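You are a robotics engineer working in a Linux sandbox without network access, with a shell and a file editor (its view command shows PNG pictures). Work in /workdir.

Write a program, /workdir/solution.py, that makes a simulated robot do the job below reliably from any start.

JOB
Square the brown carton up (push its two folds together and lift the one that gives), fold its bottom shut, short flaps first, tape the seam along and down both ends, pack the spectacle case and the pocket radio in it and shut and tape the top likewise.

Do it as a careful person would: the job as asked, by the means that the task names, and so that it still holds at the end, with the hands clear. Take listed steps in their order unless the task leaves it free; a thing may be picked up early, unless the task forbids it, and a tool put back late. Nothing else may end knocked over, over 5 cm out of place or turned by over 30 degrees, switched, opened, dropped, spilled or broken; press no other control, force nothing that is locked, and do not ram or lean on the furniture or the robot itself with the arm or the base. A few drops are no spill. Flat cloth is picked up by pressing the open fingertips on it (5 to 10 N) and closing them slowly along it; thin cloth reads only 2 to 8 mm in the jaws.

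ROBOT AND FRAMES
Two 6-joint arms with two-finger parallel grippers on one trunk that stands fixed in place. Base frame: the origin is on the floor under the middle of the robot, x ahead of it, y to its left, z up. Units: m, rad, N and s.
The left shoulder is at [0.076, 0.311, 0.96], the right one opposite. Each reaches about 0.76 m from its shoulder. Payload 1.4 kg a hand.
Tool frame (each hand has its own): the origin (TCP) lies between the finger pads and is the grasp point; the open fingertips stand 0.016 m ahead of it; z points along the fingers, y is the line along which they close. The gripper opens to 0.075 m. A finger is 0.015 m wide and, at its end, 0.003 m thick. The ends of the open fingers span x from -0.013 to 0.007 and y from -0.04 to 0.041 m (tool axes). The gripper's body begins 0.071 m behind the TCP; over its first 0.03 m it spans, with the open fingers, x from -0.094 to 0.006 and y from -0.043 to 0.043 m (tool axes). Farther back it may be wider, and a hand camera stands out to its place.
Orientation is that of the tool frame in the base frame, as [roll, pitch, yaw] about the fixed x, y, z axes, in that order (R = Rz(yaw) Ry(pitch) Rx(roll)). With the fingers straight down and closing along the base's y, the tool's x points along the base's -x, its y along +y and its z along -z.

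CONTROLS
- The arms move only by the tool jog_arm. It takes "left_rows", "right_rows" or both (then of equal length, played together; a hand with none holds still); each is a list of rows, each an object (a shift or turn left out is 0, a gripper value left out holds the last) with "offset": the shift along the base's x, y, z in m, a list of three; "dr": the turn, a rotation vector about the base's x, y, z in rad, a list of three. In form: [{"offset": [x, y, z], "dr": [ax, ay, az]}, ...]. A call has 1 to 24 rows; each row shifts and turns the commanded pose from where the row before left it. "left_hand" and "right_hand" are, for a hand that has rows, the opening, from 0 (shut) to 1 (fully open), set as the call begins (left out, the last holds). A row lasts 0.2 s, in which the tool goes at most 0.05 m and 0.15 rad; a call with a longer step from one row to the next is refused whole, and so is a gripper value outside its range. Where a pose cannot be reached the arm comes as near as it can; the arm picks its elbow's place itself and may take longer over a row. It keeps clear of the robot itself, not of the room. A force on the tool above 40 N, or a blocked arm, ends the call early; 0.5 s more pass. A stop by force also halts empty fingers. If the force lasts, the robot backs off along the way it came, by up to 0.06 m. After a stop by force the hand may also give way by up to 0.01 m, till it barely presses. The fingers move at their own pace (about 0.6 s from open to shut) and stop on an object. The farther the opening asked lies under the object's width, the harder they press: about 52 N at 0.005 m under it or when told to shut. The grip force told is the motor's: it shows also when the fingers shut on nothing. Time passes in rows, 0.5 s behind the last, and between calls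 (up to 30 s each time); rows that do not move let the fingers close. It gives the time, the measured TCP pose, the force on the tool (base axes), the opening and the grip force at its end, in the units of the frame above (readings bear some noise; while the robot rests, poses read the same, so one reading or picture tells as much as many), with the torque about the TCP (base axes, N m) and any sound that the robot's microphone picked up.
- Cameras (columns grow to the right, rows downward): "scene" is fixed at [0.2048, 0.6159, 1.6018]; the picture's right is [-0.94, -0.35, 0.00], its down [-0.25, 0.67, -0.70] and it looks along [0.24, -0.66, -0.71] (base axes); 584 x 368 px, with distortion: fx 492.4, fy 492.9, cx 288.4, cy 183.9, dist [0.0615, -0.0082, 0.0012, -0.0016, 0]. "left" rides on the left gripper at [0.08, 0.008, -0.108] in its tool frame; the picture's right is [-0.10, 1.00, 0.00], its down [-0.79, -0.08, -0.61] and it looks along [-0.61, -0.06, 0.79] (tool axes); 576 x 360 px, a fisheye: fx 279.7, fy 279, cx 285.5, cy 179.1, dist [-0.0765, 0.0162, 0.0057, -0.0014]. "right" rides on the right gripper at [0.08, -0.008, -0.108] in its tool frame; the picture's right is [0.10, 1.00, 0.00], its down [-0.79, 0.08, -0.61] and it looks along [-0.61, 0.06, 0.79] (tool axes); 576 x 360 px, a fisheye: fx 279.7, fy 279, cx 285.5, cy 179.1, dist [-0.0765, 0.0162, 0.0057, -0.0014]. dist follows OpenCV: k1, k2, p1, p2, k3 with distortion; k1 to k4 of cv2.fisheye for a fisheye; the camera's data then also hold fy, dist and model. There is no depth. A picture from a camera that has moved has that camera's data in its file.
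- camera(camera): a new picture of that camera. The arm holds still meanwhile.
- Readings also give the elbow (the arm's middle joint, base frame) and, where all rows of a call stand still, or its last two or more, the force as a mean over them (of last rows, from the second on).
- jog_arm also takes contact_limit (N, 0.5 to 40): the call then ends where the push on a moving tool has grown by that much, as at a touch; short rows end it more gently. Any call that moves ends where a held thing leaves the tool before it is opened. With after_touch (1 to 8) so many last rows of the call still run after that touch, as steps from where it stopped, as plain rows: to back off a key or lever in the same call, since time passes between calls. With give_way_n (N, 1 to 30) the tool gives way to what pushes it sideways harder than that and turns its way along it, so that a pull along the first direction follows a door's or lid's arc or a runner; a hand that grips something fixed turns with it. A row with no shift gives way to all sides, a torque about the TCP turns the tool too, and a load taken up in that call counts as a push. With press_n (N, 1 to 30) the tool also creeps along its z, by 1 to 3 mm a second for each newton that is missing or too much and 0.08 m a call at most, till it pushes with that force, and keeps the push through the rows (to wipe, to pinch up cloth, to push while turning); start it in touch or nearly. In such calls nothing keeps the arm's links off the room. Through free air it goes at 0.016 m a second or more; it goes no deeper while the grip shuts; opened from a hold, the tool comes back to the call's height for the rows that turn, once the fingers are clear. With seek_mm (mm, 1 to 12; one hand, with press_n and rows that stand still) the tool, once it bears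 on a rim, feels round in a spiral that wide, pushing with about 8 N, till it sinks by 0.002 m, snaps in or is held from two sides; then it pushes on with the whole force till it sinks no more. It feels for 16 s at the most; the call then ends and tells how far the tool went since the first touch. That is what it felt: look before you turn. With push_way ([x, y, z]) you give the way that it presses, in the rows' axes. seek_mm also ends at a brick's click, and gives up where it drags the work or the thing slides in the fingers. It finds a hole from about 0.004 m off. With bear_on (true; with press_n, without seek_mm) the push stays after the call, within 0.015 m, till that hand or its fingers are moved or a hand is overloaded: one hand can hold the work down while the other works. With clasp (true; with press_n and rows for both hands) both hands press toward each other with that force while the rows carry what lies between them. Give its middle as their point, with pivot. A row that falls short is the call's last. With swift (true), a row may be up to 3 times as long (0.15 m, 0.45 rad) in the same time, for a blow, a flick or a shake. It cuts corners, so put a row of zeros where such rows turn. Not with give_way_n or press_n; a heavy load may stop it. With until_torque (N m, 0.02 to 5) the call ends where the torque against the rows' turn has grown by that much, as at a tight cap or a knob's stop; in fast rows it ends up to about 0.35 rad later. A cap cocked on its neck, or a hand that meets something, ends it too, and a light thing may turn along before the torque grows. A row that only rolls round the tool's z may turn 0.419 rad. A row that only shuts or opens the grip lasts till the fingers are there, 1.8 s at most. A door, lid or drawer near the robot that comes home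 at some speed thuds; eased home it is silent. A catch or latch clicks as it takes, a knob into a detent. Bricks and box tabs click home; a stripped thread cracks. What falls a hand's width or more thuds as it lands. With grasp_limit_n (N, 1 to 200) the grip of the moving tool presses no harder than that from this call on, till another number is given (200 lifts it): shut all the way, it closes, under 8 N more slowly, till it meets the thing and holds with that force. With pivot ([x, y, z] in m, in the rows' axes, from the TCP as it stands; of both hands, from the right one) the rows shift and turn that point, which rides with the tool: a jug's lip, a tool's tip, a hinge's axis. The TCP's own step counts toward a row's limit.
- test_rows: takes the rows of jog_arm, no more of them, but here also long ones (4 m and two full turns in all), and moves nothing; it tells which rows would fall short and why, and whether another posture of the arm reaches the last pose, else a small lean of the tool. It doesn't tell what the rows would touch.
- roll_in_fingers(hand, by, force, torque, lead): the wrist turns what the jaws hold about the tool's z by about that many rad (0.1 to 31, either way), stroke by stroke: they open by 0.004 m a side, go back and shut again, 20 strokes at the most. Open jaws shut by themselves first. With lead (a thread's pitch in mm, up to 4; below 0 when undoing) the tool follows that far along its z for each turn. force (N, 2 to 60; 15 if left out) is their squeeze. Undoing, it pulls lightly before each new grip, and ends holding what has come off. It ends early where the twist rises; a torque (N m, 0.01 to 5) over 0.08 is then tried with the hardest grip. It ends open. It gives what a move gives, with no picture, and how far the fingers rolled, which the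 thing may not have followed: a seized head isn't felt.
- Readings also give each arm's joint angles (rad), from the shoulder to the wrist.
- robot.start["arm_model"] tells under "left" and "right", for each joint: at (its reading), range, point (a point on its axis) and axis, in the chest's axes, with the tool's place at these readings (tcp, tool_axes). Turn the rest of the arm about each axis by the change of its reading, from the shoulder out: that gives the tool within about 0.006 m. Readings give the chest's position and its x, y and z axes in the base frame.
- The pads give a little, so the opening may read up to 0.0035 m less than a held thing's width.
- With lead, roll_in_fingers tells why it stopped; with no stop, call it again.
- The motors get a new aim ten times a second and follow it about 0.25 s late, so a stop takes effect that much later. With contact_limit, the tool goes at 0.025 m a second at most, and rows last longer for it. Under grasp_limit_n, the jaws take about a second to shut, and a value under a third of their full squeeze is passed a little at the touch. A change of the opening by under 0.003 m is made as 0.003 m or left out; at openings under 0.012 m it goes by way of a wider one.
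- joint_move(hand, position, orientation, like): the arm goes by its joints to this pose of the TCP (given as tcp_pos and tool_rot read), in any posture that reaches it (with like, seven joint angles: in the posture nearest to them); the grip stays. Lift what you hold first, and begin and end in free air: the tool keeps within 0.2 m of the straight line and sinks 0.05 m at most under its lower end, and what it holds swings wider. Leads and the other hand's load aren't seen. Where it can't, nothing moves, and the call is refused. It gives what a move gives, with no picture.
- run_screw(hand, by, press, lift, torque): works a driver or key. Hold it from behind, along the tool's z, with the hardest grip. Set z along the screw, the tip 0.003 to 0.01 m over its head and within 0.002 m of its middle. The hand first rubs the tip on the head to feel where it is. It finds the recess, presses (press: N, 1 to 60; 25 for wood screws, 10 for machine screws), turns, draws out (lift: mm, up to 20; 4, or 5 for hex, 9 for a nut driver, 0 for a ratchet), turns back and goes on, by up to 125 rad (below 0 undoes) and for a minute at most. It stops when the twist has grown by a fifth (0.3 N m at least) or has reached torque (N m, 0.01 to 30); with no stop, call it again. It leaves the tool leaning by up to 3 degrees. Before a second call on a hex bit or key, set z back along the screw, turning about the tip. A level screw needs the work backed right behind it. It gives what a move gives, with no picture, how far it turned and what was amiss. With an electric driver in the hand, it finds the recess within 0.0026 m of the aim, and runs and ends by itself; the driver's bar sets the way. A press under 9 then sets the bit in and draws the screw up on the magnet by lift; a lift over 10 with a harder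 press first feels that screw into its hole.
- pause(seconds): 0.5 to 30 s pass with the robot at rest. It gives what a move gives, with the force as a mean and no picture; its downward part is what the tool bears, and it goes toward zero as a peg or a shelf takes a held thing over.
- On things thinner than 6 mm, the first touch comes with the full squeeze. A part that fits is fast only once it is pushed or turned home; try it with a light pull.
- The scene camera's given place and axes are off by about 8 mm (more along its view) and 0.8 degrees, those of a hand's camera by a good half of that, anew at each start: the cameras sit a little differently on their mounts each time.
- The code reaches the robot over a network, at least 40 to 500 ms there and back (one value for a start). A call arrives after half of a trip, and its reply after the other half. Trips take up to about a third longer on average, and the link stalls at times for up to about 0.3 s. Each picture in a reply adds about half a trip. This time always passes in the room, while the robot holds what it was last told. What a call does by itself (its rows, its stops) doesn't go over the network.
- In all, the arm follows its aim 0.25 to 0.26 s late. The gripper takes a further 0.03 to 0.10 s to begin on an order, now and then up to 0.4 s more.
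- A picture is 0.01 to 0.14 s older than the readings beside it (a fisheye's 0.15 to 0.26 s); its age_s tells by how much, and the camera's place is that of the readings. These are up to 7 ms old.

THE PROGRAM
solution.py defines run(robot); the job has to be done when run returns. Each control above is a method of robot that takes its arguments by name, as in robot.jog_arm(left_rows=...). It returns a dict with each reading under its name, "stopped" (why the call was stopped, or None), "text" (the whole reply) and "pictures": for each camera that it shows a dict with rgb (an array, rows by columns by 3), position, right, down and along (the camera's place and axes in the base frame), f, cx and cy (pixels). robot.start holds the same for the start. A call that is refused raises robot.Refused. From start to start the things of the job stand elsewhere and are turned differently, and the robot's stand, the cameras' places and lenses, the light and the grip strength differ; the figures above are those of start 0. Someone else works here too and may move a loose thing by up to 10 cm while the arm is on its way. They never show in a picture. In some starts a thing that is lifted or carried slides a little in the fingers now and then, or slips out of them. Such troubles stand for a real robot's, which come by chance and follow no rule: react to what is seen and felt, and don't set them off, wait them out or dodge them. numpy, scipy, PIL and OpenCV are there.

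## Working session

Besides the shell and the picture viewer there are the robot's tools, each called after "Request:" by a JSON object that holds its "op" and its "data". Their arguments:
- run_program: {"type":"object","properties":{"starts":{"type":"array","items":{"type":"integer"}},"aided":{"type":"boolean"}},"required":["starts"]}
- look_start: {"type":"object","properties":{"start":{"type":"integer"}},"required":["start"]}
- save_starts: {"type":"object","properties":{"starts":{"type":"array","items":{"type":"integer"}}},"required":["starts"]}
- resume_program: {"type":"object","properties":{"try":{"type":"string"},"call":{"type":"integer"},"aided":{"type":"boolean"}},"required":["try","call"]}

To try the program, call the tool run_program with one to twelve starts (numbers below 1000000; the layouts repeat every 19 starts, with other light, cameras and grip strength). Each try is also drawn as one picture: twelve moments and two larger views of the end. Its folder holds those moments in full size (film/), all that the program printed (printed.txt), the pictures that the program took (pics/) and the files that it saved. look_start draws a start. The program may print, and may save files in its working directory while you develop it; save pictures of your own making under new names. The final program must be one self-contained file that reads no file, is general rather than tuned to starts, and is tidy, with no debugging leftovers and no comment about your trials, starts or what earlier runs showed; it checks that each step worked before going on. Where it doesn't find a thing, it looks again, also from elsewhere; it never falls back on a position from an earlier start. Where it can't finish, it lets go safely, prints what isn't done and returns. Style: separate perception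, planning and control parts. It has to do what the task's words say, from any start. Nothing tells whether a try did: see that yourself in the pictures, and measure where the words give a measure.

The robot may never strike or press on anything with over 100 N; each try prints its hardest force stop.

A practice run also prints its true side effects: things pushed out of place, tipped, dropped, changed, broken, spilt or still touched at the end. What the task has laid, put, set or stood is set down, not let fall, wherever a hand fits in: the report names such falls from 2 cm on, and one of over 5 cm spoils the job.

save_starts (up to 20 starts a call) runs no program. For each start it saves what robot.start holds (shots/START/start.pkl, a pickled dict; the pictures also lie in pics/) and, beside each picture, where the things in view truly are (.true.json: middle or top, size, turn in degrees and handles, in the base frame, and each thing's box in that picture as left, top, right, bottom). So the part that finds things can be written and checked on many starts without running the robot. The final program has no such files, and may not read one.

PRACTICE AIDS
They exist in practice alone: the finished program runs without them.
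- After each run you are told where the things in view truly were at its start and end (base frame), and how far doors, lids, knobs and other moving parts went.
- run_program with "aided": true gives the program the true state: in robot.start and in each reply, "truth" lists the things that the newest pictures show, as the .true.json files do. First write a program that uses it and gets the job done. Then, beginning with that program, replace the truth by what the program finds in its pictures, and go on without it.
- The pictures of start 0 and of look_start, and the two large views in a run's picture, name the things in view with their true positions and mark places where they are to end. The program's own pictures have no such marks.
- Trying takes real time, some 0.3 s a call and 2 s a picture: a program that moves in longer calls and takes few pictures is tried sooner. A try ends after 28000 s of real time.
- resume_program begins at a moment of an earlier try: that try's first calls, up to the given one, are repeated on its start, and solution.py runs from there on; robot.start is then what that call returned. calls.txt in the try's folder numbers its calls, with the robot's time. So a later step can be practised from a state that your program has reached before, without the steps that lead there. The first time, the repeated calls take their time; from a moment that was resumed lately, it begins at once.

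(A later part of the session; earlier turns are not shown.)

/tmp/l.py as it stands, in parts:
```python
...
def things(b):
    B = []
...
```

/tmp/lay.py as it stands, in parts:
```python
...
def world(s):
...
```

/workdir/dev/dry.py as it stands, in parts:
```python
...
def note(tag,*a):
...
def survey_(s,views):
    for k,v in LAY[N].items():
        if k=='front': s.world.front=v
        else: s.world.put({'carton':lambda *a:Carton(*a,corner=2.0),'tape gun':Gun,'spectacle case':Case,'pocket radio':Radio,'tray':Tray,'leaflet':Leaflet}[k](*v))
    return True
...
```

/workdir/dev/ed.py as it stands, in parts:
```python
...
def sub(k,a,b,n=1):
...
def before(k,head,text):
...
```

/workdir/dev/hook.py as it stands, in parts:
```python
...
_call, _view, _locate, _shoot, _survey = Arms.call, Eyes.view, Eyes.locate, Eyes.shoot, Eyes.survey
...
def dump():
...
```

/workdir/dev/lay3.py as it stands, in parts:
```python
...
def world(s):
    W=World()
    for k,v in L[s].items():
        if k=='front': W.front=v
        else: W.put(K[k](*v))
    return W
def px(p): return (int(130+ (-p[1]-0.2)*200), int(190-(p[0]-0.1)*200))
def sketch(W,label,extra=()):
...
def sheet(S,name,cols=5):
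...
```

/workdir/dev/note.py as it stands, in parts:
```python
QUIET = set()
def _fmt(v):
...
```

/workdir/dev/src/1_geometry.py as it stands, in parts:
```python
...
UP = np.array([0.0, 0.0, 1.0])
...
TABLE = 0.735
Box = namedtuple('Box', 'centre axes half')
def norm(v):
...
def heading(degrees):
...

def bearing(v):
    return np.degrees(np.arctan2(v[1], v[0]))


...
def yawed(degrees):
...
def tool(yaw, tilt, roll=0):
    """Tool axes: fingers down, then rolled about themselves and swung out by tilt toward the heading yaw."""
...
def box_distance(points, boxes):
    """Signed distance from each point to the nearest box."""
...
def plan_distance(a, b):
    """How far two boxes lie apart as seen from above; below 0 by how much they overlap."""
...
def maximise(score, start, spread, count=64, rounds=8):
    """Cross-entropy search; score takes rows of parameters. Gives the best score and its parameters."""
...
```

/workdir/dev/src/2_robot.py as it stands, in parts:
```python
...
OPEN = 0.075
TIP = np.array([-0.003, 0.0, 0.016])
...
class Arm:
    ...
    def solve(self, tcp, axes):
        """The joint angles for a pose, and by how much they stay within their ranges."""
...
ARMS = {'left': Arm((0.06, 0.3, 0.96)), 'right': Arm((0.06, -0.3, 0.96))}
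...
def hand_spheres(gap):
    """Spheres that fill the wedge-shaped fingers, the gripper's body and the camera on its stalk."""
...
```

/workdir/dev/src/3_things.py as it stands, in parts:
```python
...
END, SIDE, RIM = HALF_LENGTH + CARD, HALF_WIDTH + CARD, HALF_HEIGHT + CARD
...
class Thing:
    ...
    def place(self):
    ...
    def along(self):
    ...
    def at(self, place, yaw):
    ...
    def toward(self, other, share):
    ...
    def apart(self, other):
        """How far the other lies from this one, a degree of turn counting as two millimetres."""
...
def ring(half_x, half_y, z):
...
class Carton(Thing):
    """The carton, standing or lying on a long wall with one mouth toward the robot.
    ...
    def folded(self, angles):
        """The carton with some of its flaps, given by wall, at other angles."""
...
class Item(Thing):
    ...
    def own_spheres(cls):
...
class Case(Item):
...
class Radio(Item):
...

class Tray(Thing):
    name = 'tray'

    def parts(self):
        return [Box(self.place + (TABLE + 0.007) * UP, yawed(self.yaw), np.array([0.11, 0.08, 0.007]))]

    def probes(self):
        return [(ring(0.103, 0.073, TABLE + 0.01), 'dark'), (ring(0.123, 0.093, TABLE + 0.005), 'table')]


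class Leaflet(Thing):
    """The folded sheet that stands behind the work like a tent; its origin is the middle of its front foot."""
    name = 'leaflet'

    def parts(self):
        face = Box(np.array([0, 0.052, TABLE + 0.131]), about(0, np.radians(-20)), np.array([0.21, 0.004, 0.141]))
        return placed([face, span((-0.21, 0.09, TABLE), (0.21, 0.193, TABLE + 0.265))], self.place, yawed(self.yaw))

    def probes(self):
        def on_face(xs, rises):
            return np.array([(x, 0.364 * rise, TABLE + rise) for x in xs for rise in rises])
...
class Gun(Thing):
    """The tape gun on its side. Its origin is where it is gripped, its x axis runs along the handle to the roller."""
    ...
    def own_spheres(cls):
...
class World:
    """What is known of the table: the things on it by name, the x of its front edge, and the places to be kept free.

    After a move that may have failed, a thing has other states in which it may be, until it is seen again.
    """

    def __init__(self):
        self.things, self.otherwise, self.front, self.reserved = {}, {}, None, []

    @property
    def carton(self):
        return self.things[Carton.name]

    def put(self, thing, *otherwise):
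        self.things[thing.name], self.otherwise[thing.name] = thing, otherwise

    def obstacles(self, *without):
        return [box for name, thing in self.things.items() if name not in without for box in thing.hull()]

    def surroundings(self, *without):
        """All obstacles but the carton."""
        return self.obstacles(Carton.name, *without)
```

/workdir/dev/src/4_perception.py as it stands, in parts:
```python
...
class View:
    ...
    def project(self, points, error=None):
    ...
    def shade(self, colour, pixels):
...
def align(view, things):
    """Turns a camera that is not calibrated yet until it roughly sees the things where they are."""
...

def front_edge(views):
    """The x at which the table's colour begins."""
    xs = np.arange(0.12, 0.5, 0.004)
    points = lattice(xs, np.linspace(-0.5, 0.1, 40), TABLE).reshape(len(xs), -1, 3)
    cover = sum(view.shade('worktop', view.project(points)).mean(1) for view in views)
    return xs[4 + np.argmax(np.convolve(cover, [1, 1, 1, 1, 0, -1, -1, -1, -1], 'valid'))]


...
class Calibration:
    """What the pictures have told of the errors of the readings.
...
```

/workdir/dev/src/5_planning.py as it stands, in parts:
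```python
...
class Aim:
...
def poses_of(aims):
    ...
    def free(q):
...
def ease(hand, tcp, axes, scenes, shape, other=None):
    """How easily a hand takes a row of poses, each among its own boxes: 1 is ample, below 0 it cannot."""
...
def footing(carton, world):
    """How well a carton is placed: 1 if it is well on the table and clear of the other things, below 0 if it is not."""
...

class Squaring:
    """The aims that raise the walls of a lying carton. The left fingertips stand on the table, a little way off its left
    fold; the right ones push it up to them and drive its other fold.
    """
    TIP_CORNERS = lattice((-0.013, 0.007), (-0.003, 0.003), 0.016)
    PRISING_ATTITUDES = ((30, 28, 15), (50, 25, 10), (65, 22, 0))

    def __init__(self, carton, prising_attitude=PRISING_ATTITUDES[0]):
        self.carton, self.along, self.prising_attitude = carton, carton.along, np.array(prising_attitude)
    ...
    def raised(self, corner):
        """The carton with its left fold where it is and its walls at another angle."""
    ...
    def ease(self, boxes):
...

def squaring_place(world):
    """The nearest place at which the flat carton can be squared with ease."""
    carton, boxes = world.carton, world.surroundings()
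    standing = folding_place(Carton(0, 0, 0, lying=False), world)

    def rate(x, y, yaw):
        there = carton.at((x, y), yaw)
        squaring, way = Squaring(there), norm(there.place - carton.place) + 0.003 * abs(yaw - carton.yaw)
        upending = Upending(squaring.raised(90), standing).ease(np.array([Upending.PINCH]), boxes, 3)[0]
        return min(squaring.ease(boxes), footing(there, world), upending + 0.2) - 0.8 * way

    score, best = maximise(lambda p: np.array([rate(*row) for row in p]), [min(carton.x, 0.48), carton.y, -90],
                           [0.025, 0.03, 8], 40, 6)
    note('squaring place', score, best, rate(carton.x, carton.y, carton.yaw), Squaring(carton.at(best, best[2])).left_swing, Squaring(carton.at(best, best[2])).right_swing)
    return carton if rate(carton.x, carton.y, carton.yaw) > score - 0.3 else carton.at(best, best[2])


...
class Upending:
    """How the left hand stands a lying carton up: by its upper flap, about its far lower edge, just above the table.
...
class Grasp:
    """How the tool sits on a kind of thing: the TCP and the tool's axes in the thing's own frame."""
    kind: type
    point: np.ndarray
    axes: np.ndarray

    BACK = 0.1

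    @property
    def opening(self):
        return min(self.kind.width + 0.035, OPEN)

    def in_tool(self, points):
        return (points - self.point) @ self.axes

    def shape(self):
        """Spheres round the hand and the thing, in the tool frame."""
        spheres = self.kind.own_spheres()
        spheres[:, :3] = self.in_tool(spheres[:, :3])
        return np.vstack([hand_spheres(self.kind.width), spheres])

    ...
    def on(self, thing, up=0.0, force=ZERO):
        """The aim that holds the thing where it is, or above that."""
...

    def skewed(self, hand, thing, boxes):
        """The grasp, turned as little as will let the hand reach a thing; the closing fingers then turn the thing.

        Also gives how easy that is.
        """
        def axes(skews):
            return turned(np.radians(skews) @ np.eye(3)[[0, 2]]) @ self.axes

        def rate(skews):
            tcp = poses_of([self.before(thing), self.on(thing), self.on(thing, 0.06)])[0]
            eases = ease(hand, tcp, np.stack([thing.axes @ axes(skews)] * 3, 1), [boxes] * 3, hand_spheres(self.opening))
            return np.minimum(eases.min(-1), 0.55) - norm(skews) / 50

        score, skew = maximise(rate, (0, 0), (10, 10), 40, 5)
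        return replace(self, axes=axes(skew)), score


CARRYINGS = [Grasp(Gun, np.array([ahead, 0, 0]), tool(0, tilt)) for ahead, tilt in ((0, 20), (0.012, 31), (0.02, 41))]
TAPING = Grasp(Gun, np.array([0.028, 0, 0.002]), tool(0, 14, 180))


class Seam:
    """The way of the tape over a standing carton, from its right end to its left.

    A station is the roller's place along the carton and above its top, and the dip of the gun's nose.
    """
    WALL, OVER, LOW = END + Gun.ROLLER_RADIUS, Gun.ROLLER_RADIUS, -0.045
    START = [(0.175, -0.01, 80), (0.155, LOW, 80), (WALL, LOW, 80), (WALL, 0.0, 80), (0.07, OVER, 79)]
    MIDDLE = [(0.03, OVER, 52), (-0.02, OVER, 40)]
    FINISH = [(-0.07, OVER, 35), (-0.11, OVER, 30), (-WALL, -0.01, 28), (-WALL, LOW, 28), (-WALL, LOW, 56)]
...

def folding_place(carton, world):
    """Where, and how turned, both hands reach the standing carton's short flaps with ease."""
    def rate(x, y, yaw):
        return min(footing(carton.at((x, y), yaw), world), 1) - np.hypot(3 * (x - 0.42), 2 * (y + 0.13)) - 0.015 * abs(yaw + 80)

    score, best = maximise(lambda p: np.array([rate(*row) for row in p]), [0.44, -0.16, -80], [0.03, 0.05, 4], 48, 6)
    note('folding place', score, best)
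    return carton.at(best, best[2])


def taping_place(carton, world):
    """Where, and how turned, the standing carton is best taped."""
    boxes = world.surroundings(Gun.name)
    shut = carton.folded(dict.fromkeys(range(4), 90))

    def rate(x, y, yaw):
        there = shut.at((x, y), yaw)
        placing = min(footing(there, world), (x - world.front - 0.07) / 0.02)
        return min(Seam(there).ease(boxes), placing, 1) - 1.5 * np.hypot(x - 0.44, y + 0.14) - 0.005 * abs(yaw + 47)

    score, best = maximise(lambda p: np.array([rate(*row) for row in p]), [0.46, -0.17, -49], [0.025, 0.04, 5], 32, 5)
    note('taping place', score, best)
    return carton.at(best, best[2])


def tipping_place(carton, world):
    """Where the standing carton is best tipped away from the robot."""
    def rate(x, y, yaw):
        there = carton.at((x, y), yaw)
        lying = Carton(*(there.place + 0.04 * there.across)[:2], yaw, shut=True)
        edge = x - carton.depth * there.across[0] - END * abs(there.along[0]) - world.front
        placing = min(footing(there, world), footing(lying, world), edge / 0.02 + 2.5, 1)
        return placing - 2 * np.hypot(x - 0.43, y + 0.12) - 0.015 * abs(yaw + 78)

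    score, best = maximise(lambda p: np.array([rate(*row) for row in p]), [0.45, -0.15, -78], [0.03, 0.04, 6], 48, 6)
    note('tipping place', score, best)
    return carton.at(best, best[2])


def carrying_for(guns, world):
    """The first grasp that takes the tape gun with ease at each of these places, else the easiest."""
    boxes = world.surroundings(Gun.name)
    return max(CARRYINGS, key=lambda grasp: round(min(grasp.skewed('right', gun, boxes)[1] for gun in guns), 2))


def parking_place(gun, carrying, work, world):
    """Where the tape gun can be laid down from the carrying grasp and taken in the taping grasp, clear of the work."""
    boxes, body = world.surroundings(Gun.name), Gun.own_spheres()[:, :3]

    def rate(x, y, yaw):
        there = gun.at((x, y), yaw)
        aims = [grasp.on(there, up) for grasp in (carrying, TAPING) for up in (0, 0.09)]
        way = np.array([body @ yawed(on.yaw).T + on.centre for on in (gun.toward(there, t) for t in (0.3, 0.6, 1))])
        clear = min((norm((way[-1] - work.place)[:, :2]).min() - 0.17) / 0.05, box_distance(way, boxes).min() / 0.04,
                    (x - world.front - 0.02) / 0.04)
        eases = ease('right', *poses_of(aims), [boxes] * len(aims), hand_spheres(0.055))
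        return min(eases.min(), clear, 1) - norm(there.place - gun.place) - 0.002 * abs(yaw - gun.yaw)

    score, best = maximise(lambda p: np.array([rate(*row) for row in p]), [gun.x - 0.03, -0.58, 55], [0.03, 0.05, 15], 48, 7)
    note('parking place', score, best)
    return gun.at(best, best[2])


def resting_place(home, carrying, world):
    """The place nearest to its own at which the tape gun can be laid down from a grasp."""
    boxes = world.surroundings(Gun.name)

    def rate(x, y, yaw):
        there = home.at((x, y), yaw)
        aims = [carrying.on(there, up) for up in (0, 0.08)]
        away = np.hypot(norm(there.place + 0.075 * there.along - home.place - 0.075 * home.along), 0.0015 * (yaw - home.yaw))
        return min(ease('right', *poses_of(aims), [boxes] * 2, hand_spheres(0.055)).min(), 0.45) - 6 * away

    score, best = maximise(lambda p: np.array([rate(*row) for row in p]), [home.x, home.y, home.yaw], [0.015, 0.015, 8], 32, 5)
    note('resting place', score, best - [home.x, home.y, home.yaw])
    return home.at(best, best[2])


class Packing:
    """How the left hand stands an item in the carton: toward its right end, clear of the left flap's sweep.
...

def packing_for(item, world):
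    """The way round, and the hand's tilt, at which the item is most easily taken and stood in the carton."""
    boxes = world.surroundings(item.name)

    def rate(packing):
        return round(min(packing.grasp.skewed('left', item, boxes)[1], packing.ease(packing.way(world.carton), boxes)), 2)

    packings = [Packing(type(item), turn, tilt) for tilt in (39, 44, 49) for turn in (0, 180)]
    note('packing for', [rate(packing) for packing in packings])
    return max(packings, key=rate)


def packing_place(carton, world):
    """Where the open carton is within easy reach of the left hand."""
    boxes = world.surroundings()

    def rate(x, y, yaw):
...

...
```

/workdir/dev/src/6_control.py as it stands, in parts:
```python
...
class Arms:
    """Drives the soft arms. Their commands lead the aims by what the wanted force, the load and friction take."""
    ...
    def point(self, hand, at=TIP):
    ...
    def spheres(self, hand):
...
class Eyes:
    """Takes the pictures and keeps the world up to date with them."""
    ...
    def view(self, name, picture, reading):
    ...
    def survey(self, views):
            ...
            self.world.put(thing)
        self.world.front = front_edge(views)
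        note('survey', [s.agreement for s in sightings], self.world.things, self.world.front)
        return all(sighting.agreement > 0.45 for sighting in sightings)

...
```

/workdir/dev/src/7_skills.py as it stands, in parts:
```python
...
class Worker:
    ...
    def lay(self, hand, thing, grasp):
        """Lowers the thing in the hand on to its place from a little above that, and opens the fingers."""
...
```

View /tmp/m.png

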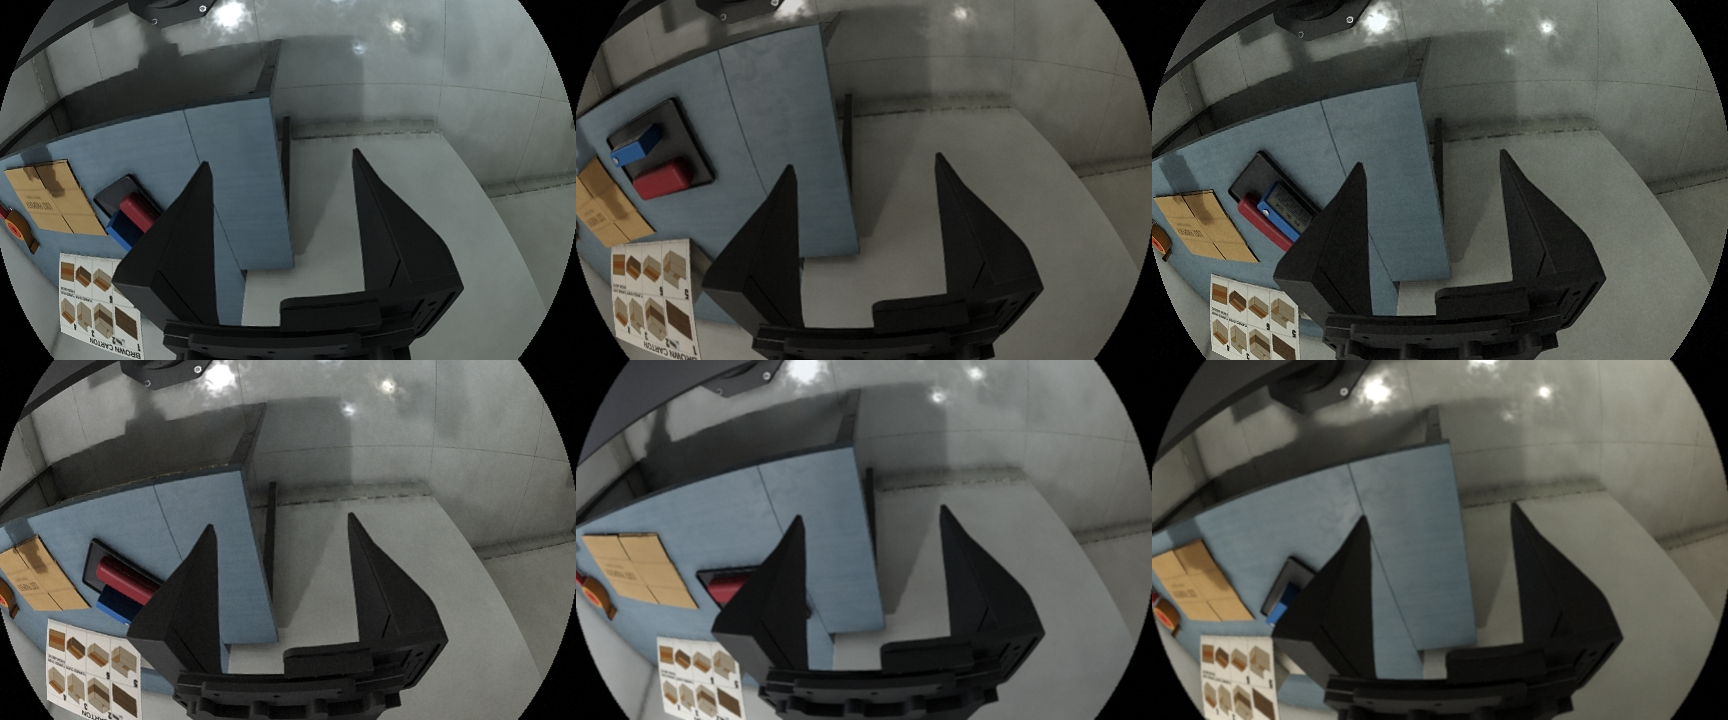

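```bash
cd /workdir/dev; cp -r src /tmp/src_bak13; cat > /tmp/e.py <<'E'
from ed import *
put(3,'class Tray','''
class Tray(Thing):
    """The shallow tray in which the items lie. Its x axis is its long one; `width` is that of its rim."""
    name, colour, width = 'tray', 'dark', 0.004

    @property
    def centre(self):
        return self.place + (TABLE + 0.007) * UP

    def parts(self):
        return [Box(self.centre, self.axes, np.array([0.11, 0.08, 0.007]))]

    def probes(self):
        return [(ring(0.103, 0.073, TABLE + 0.01), 'dark'), (ring(0.123, 0.093, TABLE + 0.005), 'table')]

    def bearing(self, item, there):
        """Where an item in the tray is when the tray has been moved to another place."""
        turn = there.yaw - self.yaw
        return item.at(there.place + yawed(turn) @ (item.place - self.place), item.yaw + turn)
'''.replace('def bearing','def carries'))
sub(3,'''    """What is known of the table: the things on it by name, the x of its front edge, and the places to be kept free.
''','''    """What is known of the table: the things on it by name, its front and left edges, and the places to be kept free.
''')
sub(3,"self.things, self.otherwise, self.front, self.reserved = {}, {}, None, []","self.things, self.otherwise, self.front, self.left, self.reserved = {}, {}, None, None, []")
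sub(3,'''    def put(self, thing''','''    @property
    def items(self):
        return [thing for thing in self.things.values() if isinstance(thing, Item)]

    def put(self, thing''')
put(4,'def front_edge','''
def table_edge(views, start, inward, aside):
    """Where the table's colour begins on the way inward from a point, seen on a strip that reaches aside from there."""
    way = start + TABLE * UP + np.arange(0, 0.5, 0.004)[:, None] * inward
    points = way[:, None] + np.linspace(0, 1, 40)[:, None] * aside
    cover = sum(view.shade('worktop', view.project(points)).mean(1) for view in views)
    return way[4 + np.argmax(np.convolve(cover, [1, 1, 1, 1, 0, -1, -1, -1, -1], 'valid'))]
''')
sub(6,"        self.world.front = front_edge(views)\n","""        self.world.front = table_edge(views, np.array([0.05, -0.5, 0]), heading(0), 0.6 * heading(90))[0]
        corner = np.array([self.world.front + 0.02, tray.y + 0.62, 0])
        self.world.left = table_edge(views, corner, heading(-90), 0.15 * heading(0))[1]
""")
sub(6,"self.world.things, self.world.front)","self.world.things, self.world.front, self.world.left)")
before(5,'class Squaring','''
def best_place(thing, rate, start, spread, content=0.0):
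    """The thing at the place that rates best, sought round an x, y and yaw; it stays if that gains less than `content`."""
    score, best = maximise(lambda rows: np.array([rate(thing.at(row, row[2])) for row in rows]), start, spread, 40, 6)
    note('place', rate.__qualname__.split('.')[0], score, best, rate(thing))
    return thing if rate(thing) > score - content else thing.at(best, best[2])
''')
put(5,'def squaring_place','''
def squaring_place(world):
    """The nearest place at which the flat carton can be squared with ease."""
    carton, boxes = world.carton, world.surroundings()
    standing = folding_place(Carton(0, 0, 0, lying=False), world)

    def rate(there):
        squaring, way = Squaring(there), norm(there.place - carton.place) + 0.003 * abs(there.yaw - carton.yaw)
        upending = Upending(squaring.raised(90), standing).ease(np.array([Upending.PINCH]), boxes, 3)[0]
        return min(squaring.ease(boxes), footing(there, world), upending + 0.2) - 0.8 * way

    return best_place(carton, rate, [min(carton.x, 0.48), carton.y, -90], [0.025, 0.03, 8], 0.3)
''')
put(5,'def folding_place','''
def folding_place(carton, world):
    """Where, and how turned, both hands reach the standing carton's short flaps with ease."""
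    def rate(there):
        away = np.hypot(3 * (there.x - 0.42), 2 * (there.y + 0.13)) + 0.015 * abs(there.yaw + 80)
        return min(footing(there, world), 1) - away

    return best_place(carton, rate, [0.44, -0.16, -80], [0.03, 0.05, 4])
''')
put(5,'def taping_place','''
def taping_place(carton, world):
    """Where, and how turned, the standing carton is best taped."""
    boxes = world.surroundings(Gun.name)

    def rate(there):
        shut = there.folded(dict.fromkeys(range(4), 90))
        placing = min(footing(shut, world), (there.x - world.front - 0.07) / 0.02)
        away = 1.5 * np.hypot(there.x - 0.44, there.y + 0.14) + 0.005 * abs(there.yaw + 47)
        return min(Seam(shut).ease(boxes), placing, 1) - away

    return best_place(carton, rate, [0.46, -0.17, -49], [0.025, 0.04, 5])
''')
put(5,'def tipping_place','''
def tipping_place(carton, world):
    """Where the standing carton is best tipped away from the robot."""
    def rate(there):
        lying = Carton(*(there.place + 0.04 * there.across)[:2], there.yaw, shut=True)
        edge = there.x - carton.depth * there.across[0] - END * abs(there.along[0]) - world.front
        placing = min(footing(there, world), footing(lying, world), edge / 0.02 + 2.5, 1)
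        return placing - 2 * np.hypot(there.x - 0.43, there.y + 0.12) - 0.015 * abs(there.yaw + 78)

    return best_place(carton, rate, [0.45, -0.15, -78], [0.03, 0.04, 6])


def clear_place(carton, world):
    """The nearest place at which the carton leaves the reserved places free."""
    def rate(there):
        return min(footing(there, world), 1) - 3 * there.apart(carton) - 0.005 * abs(there.yaw + 70)

    return best_place(carton, rate, [carton.x, carton.y - 0.03, -60], [0.02, 0.05, 10], 0.3)
''')
put(5,'def parking_place','''
def parking_place(gun, carrying, work, world):
    """Where the tape gun can be laid down from the carrying grasp and taken in the taping grasp, clear of the work."""
    boxes, body = world.surroundings(Gun.name), Gun.own_spheres()[:, :3]

    def rate(there):
        aims = [grasp.on(there, up) for grasp in (carrying, TAPING) for up in (0, 0.09)]
        way = np.array([body @ on.axes.T + on.centre for on in (gun.toward(there, share) for share in (0.3, 0.6, 1))])
        clear = min((norm((way[-1] - work.place)[:, :2]).min() - 0.17) / 0.05, box_distance(way, boxes).min() / 0.04,
                    (there.x - world.front - 0.02) / 0.04)
        eases = ease('right', *poses_of(aims), [boxes] * len(aims), hand_spheres(0.055))
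        return min(eases.min(), clear, 1) - norm(there.place - gun.place) - 0.002 * abs(there.yaw - gun.yaw)

    return best_place(gun, rate, [gun.x - 0.03, -0.58, 55], [0.03, 0.05, 15])
''')
put(5,'def resting_place','''
def resting_place(home, carrying, world):
    """The place nearest to its own at which the tape gun can be laid down from a grasp."""
    boxes = world.surroundings(Gun.name)

    def rate(there):
        aims = [carrying.on(there, up) for up in (0, 0.08)]
        away = np.hypot(norm(there.place - home.place + 0.075 * (there.along - home.along)), 0.0015 * (there.yaw - home.yaw))
        return min(ease('right', *poses_of(aims), [boxes] * 2, hand_spheres(0.055)).min(), 0.45) - 6 * away

    return best_place(home, rate, [home.x, home.y, home.yaw], [0.015, 0.015, 8])
''')
sub(5,'''    def skewed(self, hand, thing, boxes):''','''    def stations(self, thing):
        """The aims before, at and after the taking of a thing."""
        return [self.before(thing), self.on(thing), self.on(thing, 0.06)]

    def skewed(self, hand, thing, boxes):''')
sub(5,"tcp = poses_of([self.before(thing), self.on(thing), self.on(thing, 0.06)])[0]","tcp = poses_of(self.stations(thing))[0]")
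before(5,'class Seam','''
def taking_ease(hand, grasps, thing, boxes):
    """How easily a hand takes a thing in each of the grasps."""
    tcp, axes = map(np.array, zip(*(poses_of(grasp.stations(thing)) for grasp in grasps)))
    return ease(hand, tcp, axes, [boxes] * 3, hand_spheres(grasps[0].opening)).min(-1)
''')
sub(5,"""TAPING = Grasp(Gun, np.array([0.028, 0, 0.002]), tool(0, 14, 180))
""","""TAPING = Grasp(Gun, np.array([0.028, 0, 0.002]), tool(0, 14, 180))
RIM_PINCHES = [Grasp(Tray, np.array([along, across, 0.014]), tool(turn, tilt)) for along in (-0.108, 0.108)
               for across in (-0.04, 0.04) for turn in (-90, 90) for tilt in (10, 18, 26, 34)]
""")
put(5,'def packing_for','''
PACKINGS = {kind: [Packing(kind, turn, tilt) for tilt in (39, 44, 49) for turn in (0, 180)] for kind in Packing.BERTHS}


def packing_for(item, carton, boxes):
    """The way round, and the hand's tilt, at which an item is most easily taken and stood in the carton."""
    def rate(packing):
        return round(min(packing.grasp.skewed('left', item, boxes)[1], packing.ease(packing.way(carton), boxes)), 2)

    note('packing for', [rate(packing) for packing in PACKINGS[type(item)]])
    return max(PACKINGS[type(item)], key=rate)


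def nominal_packing(world):
    return Carton(max(0.43, world.front + 0.1), -0.13, -55, lying=False, shut=True)
''')
put(5,'def packing_place','''
def packing_place(carton, world, content=0.0):
    """Where the open carton is within easy reach of the left hand, and out of its way as it takes the items."""
    boxes, liked = world.surroundings(), nominal_packing(world)
    packings = [(item, packing_for(item, liked, world.surroundings(item.name))) for item in world.items]
    q = ARMS['left'].solve(*poses_of([aim for item, packing in packings for aim in packing.grasp.stations(item)]))[0]
    taking = ARMS['left'].spheres(q, hand_spheres(OPEN))

    def rate(there):
        reach = min(packing.ease(packing.way(there), boxes) for _, packing in packings)
        clear = (box_distance(taking[..., :3], there.hull()) - taking[..., 3]).min() / 0.04
        away = 1.5 * norm(there.place - liked.place) + 0.005 * abs(there.yaw - liked.yaw)
        return min(reach, clear, footing(there, world), 1) - away

    return best_place(carton, rate, [liked.x, liked.y - 0.02, liked.yaw], [0.03, 0.05, 10], content)


def pinch_for(trays, world):
    """The pinch on its rim that slides the tray most easily between these places, and how easy that is."""
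    here, boxes, eases = world.things[Tray.name], world.obstacles(Tray.name, Case.name, Radio.name), []
    for tray in trays:
        items = [box for item in world.items for box in here.carries(item, tray).hull()]
        eases.append(taking_ease('left', RIM_PINCHES, tray, boxes + items))
    eases = np.min(eases, 0)
    return RIM_PINCHES[np.argmax(np.minimum(eases, 0.7).round(2))], eases.max()


def tray_place(world):
    """Where the tray leaves room for the work and has its items within easy reach."""
    tray, work, leaflet = world.things[Tray.name], nominal_packing(world).hull(), world.things[Leaflet.name].hull()

    def clearance(there):
        return min(plan_distance(there.hull()[0], box) for box in world.carton.hull() + leaflet)

    def rate(there):
        hull = there.hull()[0]
        reach = min(taking_ease('left', [packing.grasp for packing in PACKINGS[type(item)]], tray.carries(item, there),
                                work + leaflet).max() for item in world.items)
        inside = min(there.x - world.front, world.left - there.y, world.front + 0.44 - there.x - 0.04) - np.abs(hull.axes[:2]) @ hull.half
        way = min(clearance(tray.toward(there, share)) for share in (0.2, 0.5, 1)) - min(clearance(tray), 0.02)
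        moving = min(pinch_for([tray, there], world)[1] + 0.4, inside.min() / 0.02 + 1.5, way / 0.005 + 1.2)
        return min(reach + 0.3, plan_distance(hull, work[0]) / 0.07, moving, 1) - 1.5 * there.apart(tray)

    return best_place(tray, rate, [tray.x - 0.02, tray.y + 0.06, tray.yaw], [0.03, 0.05, 10], 0.25)
''')
E
PYTHONPATH=. python /tmp/e.py; cat mklay.py; sed -n 1,200p tru.py | head -60
```

```text
import sys,pickle,glob
for f in ('src/1_geometry.py','src/2_robot.py','src/3_things.py','src/4_perception.py','tru.py'): exec(open(f).read())
L={}
for s in range(19):
    if not glob.glob(f'/workdir/runs/05[01]_start{s}/views.pkl'): continue
    D,T=survey(s); W=true_things(T); L[s]={k:(t.x,t.y,t.yaw) for k,t in W.items()}
    V=[View(d['name'],d['picture'],read_joints(d['reading'],d['name']),robot_spheres(d['reading']),None) for d in D if d['name']=='scene']
    L[s]['front']=front_edge(V)
    if 'tray' not in W: L[s]['tray']=(*(W['spectacle case'].place+W['pocket radio'].place)[:2]/2,W['spectacle case'].yaw)
    if 'leaflet' not in W: t=search(V,Leaflet(0.7,-0.15,-90),(0.18,0.3,40))[0]; L[s]['leaflet']=(t.x,t.y,t.yaw)
    print(s,{k[:4]:np.round(v,2).tolist() for k,v in L[s].items()})
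pickle.dump(L,open('layouts.pkl','wb'))
# dev: truth -> models
def true_things(T):
    o = {}
    if 'brown carton' in T:
        t = T['brown carton']; c = np.array(t['centre']) + 0.075 * heading(t['yaw']); o['carton'] = Carton(c[0], c[1], t['yaw'], corner=2.0)
    if 'red tape gun' in T:
        t = T['red tape gun']; c = np.array(t['centre']) + yawed(t['yaw']) @ [-0.075, -0.018, 0]; o['tape gun'] = Gun(c[0], c[1], t['yaw'])
    for n, K, add in (('spectacle case', Case, 90), ('pocket radio', Radio, 0), ('lost property tray', Tray, 90)):
        if n in T: t = T[n]; o[K.name] = K(*t['centre'][:2], t['yaw'] + add)
    if 'carton leaflet' in T: t = T['carton leaflet']; c = np.array(t['centre']) - 0.0965 * heading(t['yaw'] + 90); o['leaflet'] = Leaflet(c[0], c[1], t['yaw'])
    return o
def survey(s):
    import pickle, glob, json
    D = pickle.load(open(glob.glob(f'/workdir/runs/05[01]_start{s}/views.pkl')[0], 'rb')); T = {}
    for d in D: T.update({t['name']: t for t in d['truth']})
    return D, T
def robot_spheres(reading):
    S = []
    for h in HANDS:
        q = ARMS[h].solve(np.array(reading[h + '_tcp_pos']), Rotation.from_euler('xyz', reading[h + '_tool_rot']).as_matrix())[0]
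        S.append(ARMS[h].spheres(q, hand_spheres(reading[h + '_finger_gap'])))
    S = np.vstack(S)
    return S
def draw(view, things, matches=()):
    I = view.lens['rgb'][..., ::-1].copy()
    for th in things:
        B = th.parts(); m = edge_marks(B)
        for p in view.project(mark_points(B, *m[:2])):
            if abs(p).max() < 2000: cv2.circle(I, tuple(np.round(p).astype(int)), 0, (255, 255, 0))
    for f in matches:
        for p in f: cv2.circle(I, tuple(np.round(p).astype(int)), 1, (0, 255, 0))
    return I
def read_joints(reading, h):
    return ARMS[h].solve(np.array(reading[h + '_tcp_pos']), Rotation.from_euler('xyz', reading[h + '_tool_rot']).as_matrix())[0] if h in HANDS else None
def err(a, b, period=180): return '%s(%.0f %.0f %.1f)' % (a.name[:4], 1000 * (a.x - b.x), 1000 * (a.y - b.y), wrap(a.yaw - b.yaw, period))
```

```bash
cd /workdir/dev; cat > /tmp/a.py <<'E'
exec(open('off.py').read()); _rj=read_joints; exec(open('tru.py').read().split('def draw')[0]); 
import types
L=pickle.load(open('layouts.pkl','rb'))
for s in range(19):
    S=pickle.load(open(f'/workdir/shots/{s}/start.pkl','rb'))
    R=types.SimpleNamespace(start=S); A=Arms(R,Calibration()); W=World(); E=Eyes(A,W)
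    V=[_view(E,n,p,S) for n,p in S['pictures'].items()]
    T={k:v for k,v in L[s].items()}
    things=[Carton(*T['carton'],corner=2),Radio(*T['pocket radio']),Case(*T['spectacle case'])]
    for v in V:
        if v.name=='left': align(v,things)
    f=table_edge(V, np.array([0.05, -0.5, 0]), heading(0), 0.6 * heading(90))[0]
    l=table_edge(V, np.array([f+0.02,T['tray'][1]+0.62,0]), heading(-90), 0.15 * heading(0))[1]
    print(s,'front %.3f (%.3f) left %.3f rel %.3f'%(f,T['front'],l,l-T['tray'][1])); L[s]['left']=l
pickle.dump(L,open('layouts.pkl','wb'))
E
python /tmp/a.py; sed -i "s/if k=='front': W.front=v/if k in('front','left'): setattr(W,k,v)/" lay3.py; sed -i "s/if k=='front': s.world.front=v/if k in('front','left'): setattr(s.world,k,v)/" dry.py
```

```text
0 front 0.302 (0.300) left 0.438 rel 0.220
1 front 0.350 (0.356) left 0.393 rel 0.328
2 front 0.342 (0.344) left 0.439 rel 0.340
3 front 0.246 (0.240) left 0.341 rel 0.328
4 front 0.362 (0.340) left 0.448 rel 0.336
5 front 0.346 (0.352) left 0.491 rel 0.224
6 front 0.282 (0.284) left 0.398 rel 0.248
7 front 0.298 (0.296) left 0.441 rel 0.328
8 front 0.282 (0.280) left 0.538 rel 0.280
9 front 0.250 (0.252) left 0.489 rel 0.240
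10 front 0.254 (0.256) left 0.506 rel 0.340
11 front 0.358 (0.352) left 0.556 rel 0.280
12 front 0.294 (0.296) left 0.391 rel 0.300
13 front 0.250 (0.252) left 0.382 rel 0.244
14 front 0.306 (0.304) left 0.368 rel 0.204
15 front 0.354 (0.348) left 0.337 rel 0.288
16 front 0.302 (0.312) left 0.444 rel 0.260
17 front 0.290 (0.300) left 0.437 rel 0.288
18 front 0.302 (0.292) left 0.435 rel 0.228
```

```bash
cd /workdir/dev; cat > /tmp/a.py <<'E'
exec(open('lay3.py').read())
QUIET|={'place'}
S=[]
for s in range(19):
    W=world(s); t0=time.time(); tray=W.things['tray']; T=tray_place(W); dt=time.time()-t0
    g,e=pinch_for([tray,T],W); extra=[]
    items=[tray.carries(i,T) for i in W.items]
    I0=W.items
    if T is not tray:
        extra=[(t,(255,0,0)) for t in items+[T]]
    W2=world(s)
    for t in items+[T]: W2.put(t)
    C=packing_place(Carton(0,0,0,lying=False,shut=True),W2)
    W2.put(C)
    P=[packing_for(i,C,W2.obstacles(i.name)) for i in items]
    ee=[(round(p.grasp.skewed('left',i,W2.obstacles(i.name))[1],2),round(p.ease(p.way(C),W2.surroundings(i.name)),2)) for p,i in zip(P,items)]
    print(s,'move %.3f %.3f %.0f'%(T.x-tray.x,T.y-tray.y,T.yaw-tray.yaw),'pinch %.2f'%e,g.point.round(3),'%.1fs'%dt,_fmt(C)[:20],_fmt(ee))
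    I=sketch(W,str(s),extra+[(C,(0,140,0))]); cv2.line(I,px((W.front,W.left)),px((W.front+.44,W.left)),(0,0,0)); S.append(I)
sheet(S,'/tmp/lay.png')
E
python /tmp/a.py
```

```text
0 move 0.000 0.000 0 pinch 0.86 [-0.108 -0.04   0.014] 2.6s C(0.414 -0.122 -55.1 ((0.07 1.14) (0.28 1.2))
1 move 0.015 0.078 3 pinch 0.81 [-0.108 -0.04   0.014] 2.5s C(0.430 -0.137 -44.9 ((0.21 0.97) (0.55 0.79))
2 move 0.010 0.009 11 pinch 0.84 [ 0.108 -0.04   0.014] 2.5s C(0.429 -0.111 -55.1 ((-2.73 1.14) (-2.98 1.2))
3 move -0.019 0.164 7 pinch 0.86 [-0.108 -0.04   0.014] 2.6s C(0.422 -0.116 -54.8 ((0.21 1.14) (0.55 1.2))
4 move 0.024 0.016 1 pinch 0.85 [ 0.108 -0.04   0.014] 2.6s C(0.421 -0.117 -48.3 ((-5.15 1.14) (-5.62 1.2))
5 move 0.000 0.000 0 pinch 0.88 [ 0.108 -0.04   0.014] 2.6s C(0.440 -0.116 -55.0 ((-4.26 1.14) (-4.55 1.04))
6 move 0.000 0.000 0 pinch 0.86 [ 0.108 -0.04   0.014] 2.6s C(0.403 -0.131 -55.0 ((-2.1 1.14) (-2.49 1.2))
7 move 0.000 0.000 0 pinch 0.85 [-0.108 -0.04   0.014] 2.8s C(0.422 -0.116 -55.3 ((0.2 1.14) (0.55 1.2))
8 move -0.006 0.002 1 pinch 0.87 [-0.108 -0.04   0.014] 3.0s C(0.414 -0.122 -55.1 ((0.2 1.14) (0.55 1.2))
9 move 0.000 0.000 0 pinch 0.87 [-0.108 -0.04   0.014] 2.9s C(0.414 -0.122 -55.1 ((-1 1.14) (-2.15 1.2))
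10 move 0.000 0.000 0 pinch 1.10 [ 0.108 -0.04   0.014] 2.8s C(0.399 -0.134 -54.5 ((0.55 1.2) (0.27 1.14))
11 move 0.000 0.000 0 pinch 0.83 [-0.108  0.04   0.014] 2.8s C(0.440 -0.116 -55.0 ((0.55 1.04) (0.23 1.14))
12 move -0.019 0.081 -13 pinch 0.93 [-0.108  0.04   0.014] 2.9s C(0.413 -0.124 -55.2 ((0.55 1.2) (0.2 1.14))
13 move -0.012 0.059 -11 pinch 0.98 [-0.108 -0.04   0.014] 2.9s C(0.422 -0.116 -54.8 ((0.55 1.2) (0.21 1.14))
14 move 0.000 0.000 0 pinch 0.79 [-0.108 -0.04   0.014] 2.8s C(0.417 -0.122 -55.1 ((0.55 1.2) (0.23 1.14))
15 move 0.001 0.115 -11 pinch 0.78 [-0.108 -0.04   0.014] 2.9s C(0.429 -0.131 -69.9 ((0.55 0.81) (0.25 1.07))
16 move -0.024 0.001 15 pinch 0.95 [-0.108  0.04   0.014] 2.8s C(0.419 -0.119 -55.2 ((0.55 1.2) (0.23 1.14))
17 move 0.001 0.012 -8 pinch 0.87 [-0.108  0.04   0.014] 2.8s C(0.414 -0.123 -55.1 ((0.55 1.2) (0.22 1.14))
18 move 0.000 0.000 0 pinch 1.20 [-0.108 -0.04   0.014] 2.9s C(0.417 -0.119 -54.9 ((0.55 1.2) (0.21 1.14))
```

```bash
cd /workdir/dev; cat > /tmp/a.py <<'E'
exec(open('lay3.py').read())
W=world(18); it=W.things['spectacle case']
for p in PACKINGS[Case][::2]:
    g=p.grasp; sh=hand_spheres(g.opening)
    q,m=ARMS['left'].solve(*poses_of(g.stations(it))); sp=ARMS['left'].spheres(q,sh)
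    ft=np.r_[norm((sh[:, :3] - TIP) * [1, 0, 1]), np.ones(5)]
    for n in W.things:
        if n==it.name: continue
        f=box_distance(sp[...,:3],W.things[n].hull())-sp[...,3]; e=f/np.minimum(.25*ft,.02); k=np.unravel_index(e.argmin(),e.shape)
        if e.min()<1: print(n,e.min().round(2),k,f[k].round(4),sh[k[1]] if k[1]<len(sh) else '')
    f=sp[...,2]-TABLE-sp[...,3]; e=f/np.minimum(.25*ft,.02); print('table',e.min().round(2),m.round(2))
E
python /tmp/a.py
```

```text
pocket radio 0.42 (np.int64(1), np.int64(20)) 0.0077 [-0.007  -0.0525 -0.058   0.014 ]
table 2.2 [0.83 0.94 0.99]
pocket radio 0.29 (np.int64(1), np.int64(20)) 0.0054 [-0.007  -0.0525 -0.058   0.014 ]
tray 0.87 (np.int64(1), np.int64(34)) 0.0174 [ 0.09   0.    -0.118  0.018]
table 1.57 [0.72 0.86 0.9 ]
pocket radio 0.17 (np.int64(1), np.int64(20)) 0.0031 [-0.007  -0.0525 -0.058   0.014 ]
tray 0.23 (np.int64(1), np.int64(34)) 0.0046 [ 0.09   0.    -0.118  0.018]
table 0.92 [0.62 0.79 0.82]
```

```bash
cd /workdir/dev; cat > /tmp/e.py <<'E'
from ed import *
sub(5,'''        return round(min(packing.grasp.skewed('left', item, boxes)[1], packing.ease(packing.way(carton), boxes)), 2)
''','''        taking = packing.grasp.skewed('left', item, boxes + carton.hull())[1]
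        return round(min(taking, packing.ease(packing.way(carton), boxes)), 2)
''')
sub(5,"packing_for(item, liked, world.surroundings(item.name))","packing_for(item, liked.at(liked.place - 0.1 * heading(90), liked.yaw), world.surroundings(item.name))") if 0 else None
put(5,'def tray_place','''
def tray_place(world):
    """Where the tray leaves room for the work and has its items within easy reach."""
    tray, work, leaflet = world.things[Tray.name], nominal_packing(world).hull(), world.things[Leaflet.name].hull()

    def clearance(there):
        return min(plan_distance(there.hull()[0], box) for box in world.carton.hull() + leaflet)

    def rate(there):
        reach = min(taking_ease('left', [packing.grasp for packing in PACKINGS[type(item)]], tray.carries(item, there),
                                work + leaflet).max() for item in world.items)
        inside = min(there.x - world.front - 0.1, world.left - there.y - 0.11, max(tray.x, world.front + 0.2) - there.x)
        way = min(clearance(tray.toward(there, share)) for share in (0.2, 0.5, 1)) - min(clearance(tray), 0.02)
        moving = min(pinch_for([tray, there], world)[1] + 0.4, inside / 0.02 + 1, way / 0.005 + 1.2)
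        return min(reach + 0.3, plan_distance(there.hull()[0], work[0]) / 0.07, moving, 1) - 1.5 * there.apart(tray)

    return best_place(tray, rate, [tray.x - 0.02, tray.y + 0.06, tray.yaw], [0.03, 0.05, 10], 0.25)
''')
E
PYTHONPATH=. python /tmp/e.py; cat > /tmp/a.py <<'E'
exec(open('lay3.py').read())
QUIET|={'place'}
S=[]
for s in range(19):
    W=world(s); t0=time.time(); tray=W.things['tray']; T=tray_place(W); dt=time.time()-t0
    g,e=pinch_for([tray,T],W); extra=[]
    items=[tray.carries(i,T) for i in W.items]
    if T is not tray:
        extra=[(t,(255,0,0)) for t in items+[T]]
    W2=world(s)
    for t in items+[T]: W2.put(t)
    C=packing_place(Carton(0,0,0,lying=False,shut=True),W2)
    W2.put(C); items.sort(key=lambda i:i.name[0]!='s')
    P=[packing_for(i,C,W2.surroundings(i.name)) for i in items]
    ee=[(round(p.grasp.skewed('left',i,W2.obstacles(i.name))[1],2),round(p.ease(p.way(C),W2.surroundings(i.name)),2),PACKINGS[type(i)].index(p)) for p,i in zip(P,items)]
    print(s,'move %.3f %.3f %.0f'%(T.x-tray.x,T.y-tray.y,T.yaw-tray.yaw),'pinch %.2f'%e,RIM_PINCHES.index(g)%4,_fmt(C)[:20],_fmt(ee))
    I=sketch(W,str(s),extra+[(C,(0,140,0))]); cv2.line(I,px((W.front,W.left)),px((W.front+.44,W.left)),(0,0,0)); S.append(I)
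sheet(S,'/tmp/lay.png')
E
python /tmp/a.py
```

```text
0 move 0.000 0.000 0 pinch 0.86 1 C(0.414 -0.122 -55.1 ((0.47 1.02 3) (0.51 0.79 3))
1 move -0.004 0.095 8 pinch 0.81 2 C(0.434 -0.133 -64.4 ((0.47 0.43 2) (0.55 0.73 4))
2 move -0.001 0.015 14 pinch 0.84 1 C(0.429 -0.111 -55.1 ((0.46 1 3) (0.55 0.76 3))
3 move -0.019 0.164 7 pinch 0.86 0 C(0.422 -0.116 -54.8 ((0.48 1.02 2) (0.55 0.78 2))
4 move -0.003 0.029 -11 pinch 0.85 0 C(0.427 -0.112 -55.0 ((0.47 1.02 3) (0.55 0.78 3))
5 move 0.000 0.000 0 pinch 0.88 0 C(0.440 -0.116 -55.0 ((0.47 0.7 3) (0.55 1.04 5))
6 move 0.000 0.000 0 pinch 0.86 0 C(0.403 -0.131 -55.0 ((0.47 1.03 3) (0.55 0.81 3))
7 move 0.000 0.000 0 pinch 0.85 0 C(0.422 -0.116 -55.3 ((0.47 1.02 2) (0.55 0.78 2))
8 move 0.000 0.000 0 pinch 0.87 0 C(0.414 -0.122 -55.1 ((0.47 1.02 2) (0.55 0.79 2))
9 move 0.000 0.000 0 pinch 0.87 0 C(0.414 -0.122 -55.1 ((0.47 1.02 3) (0.55 0.79 3))
10 move 0.000 0.000 0 pinch 1.10 1 C(0.399 -0.134 -54.5 ((0.5 1.02 2) (0.55 0.81 2))
11 move 0.000 0.000 0 pinch 0.83 0 C(0.440 -0.116 -55.0 ((0.48 0.7 2) (0.55 1.04 4))
12 move -0.016 0.079 -14 pinch 0.93 0 C(0.413 -0.124 -55.2 ((0.46 1.01 2) (0.55 0.78 2))
13 move -0.015 0.060 -10 pinch 0.98 0 C(0.422 -0.116 -54.8 ((0.48 1.02 2) (0.55 0.78 2))
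14 move 0.000 0.000 0 pinch 0.79 0 C(0.417 -0.122 -55.1 ((0.49 1 2) (0.55 0.77 2))
15 move -0.001 0.116 -11 pinch 0.78 3 C(0.419 -0.136 -42.1 ((0.49 0.59 2) (0.55 1 4))
16 move -0.024 0.001 15 pinch 0.95 2 C(0.419 -0.119 -55.2 ((0.5 1.01 2) (0.55 1.2 4))
17 move -0.005 0.013 -7 pinch 0.87 0 C(0.414 -0.123 -55.1 ((0.5 1 2) (0.55 0.77 2))
18 move 0.000 0.000 0 pinch 1.20 0 C(0.417 -0.119 -54.9 ((0.47 1.04 2) (0.55 0.81 2))
```

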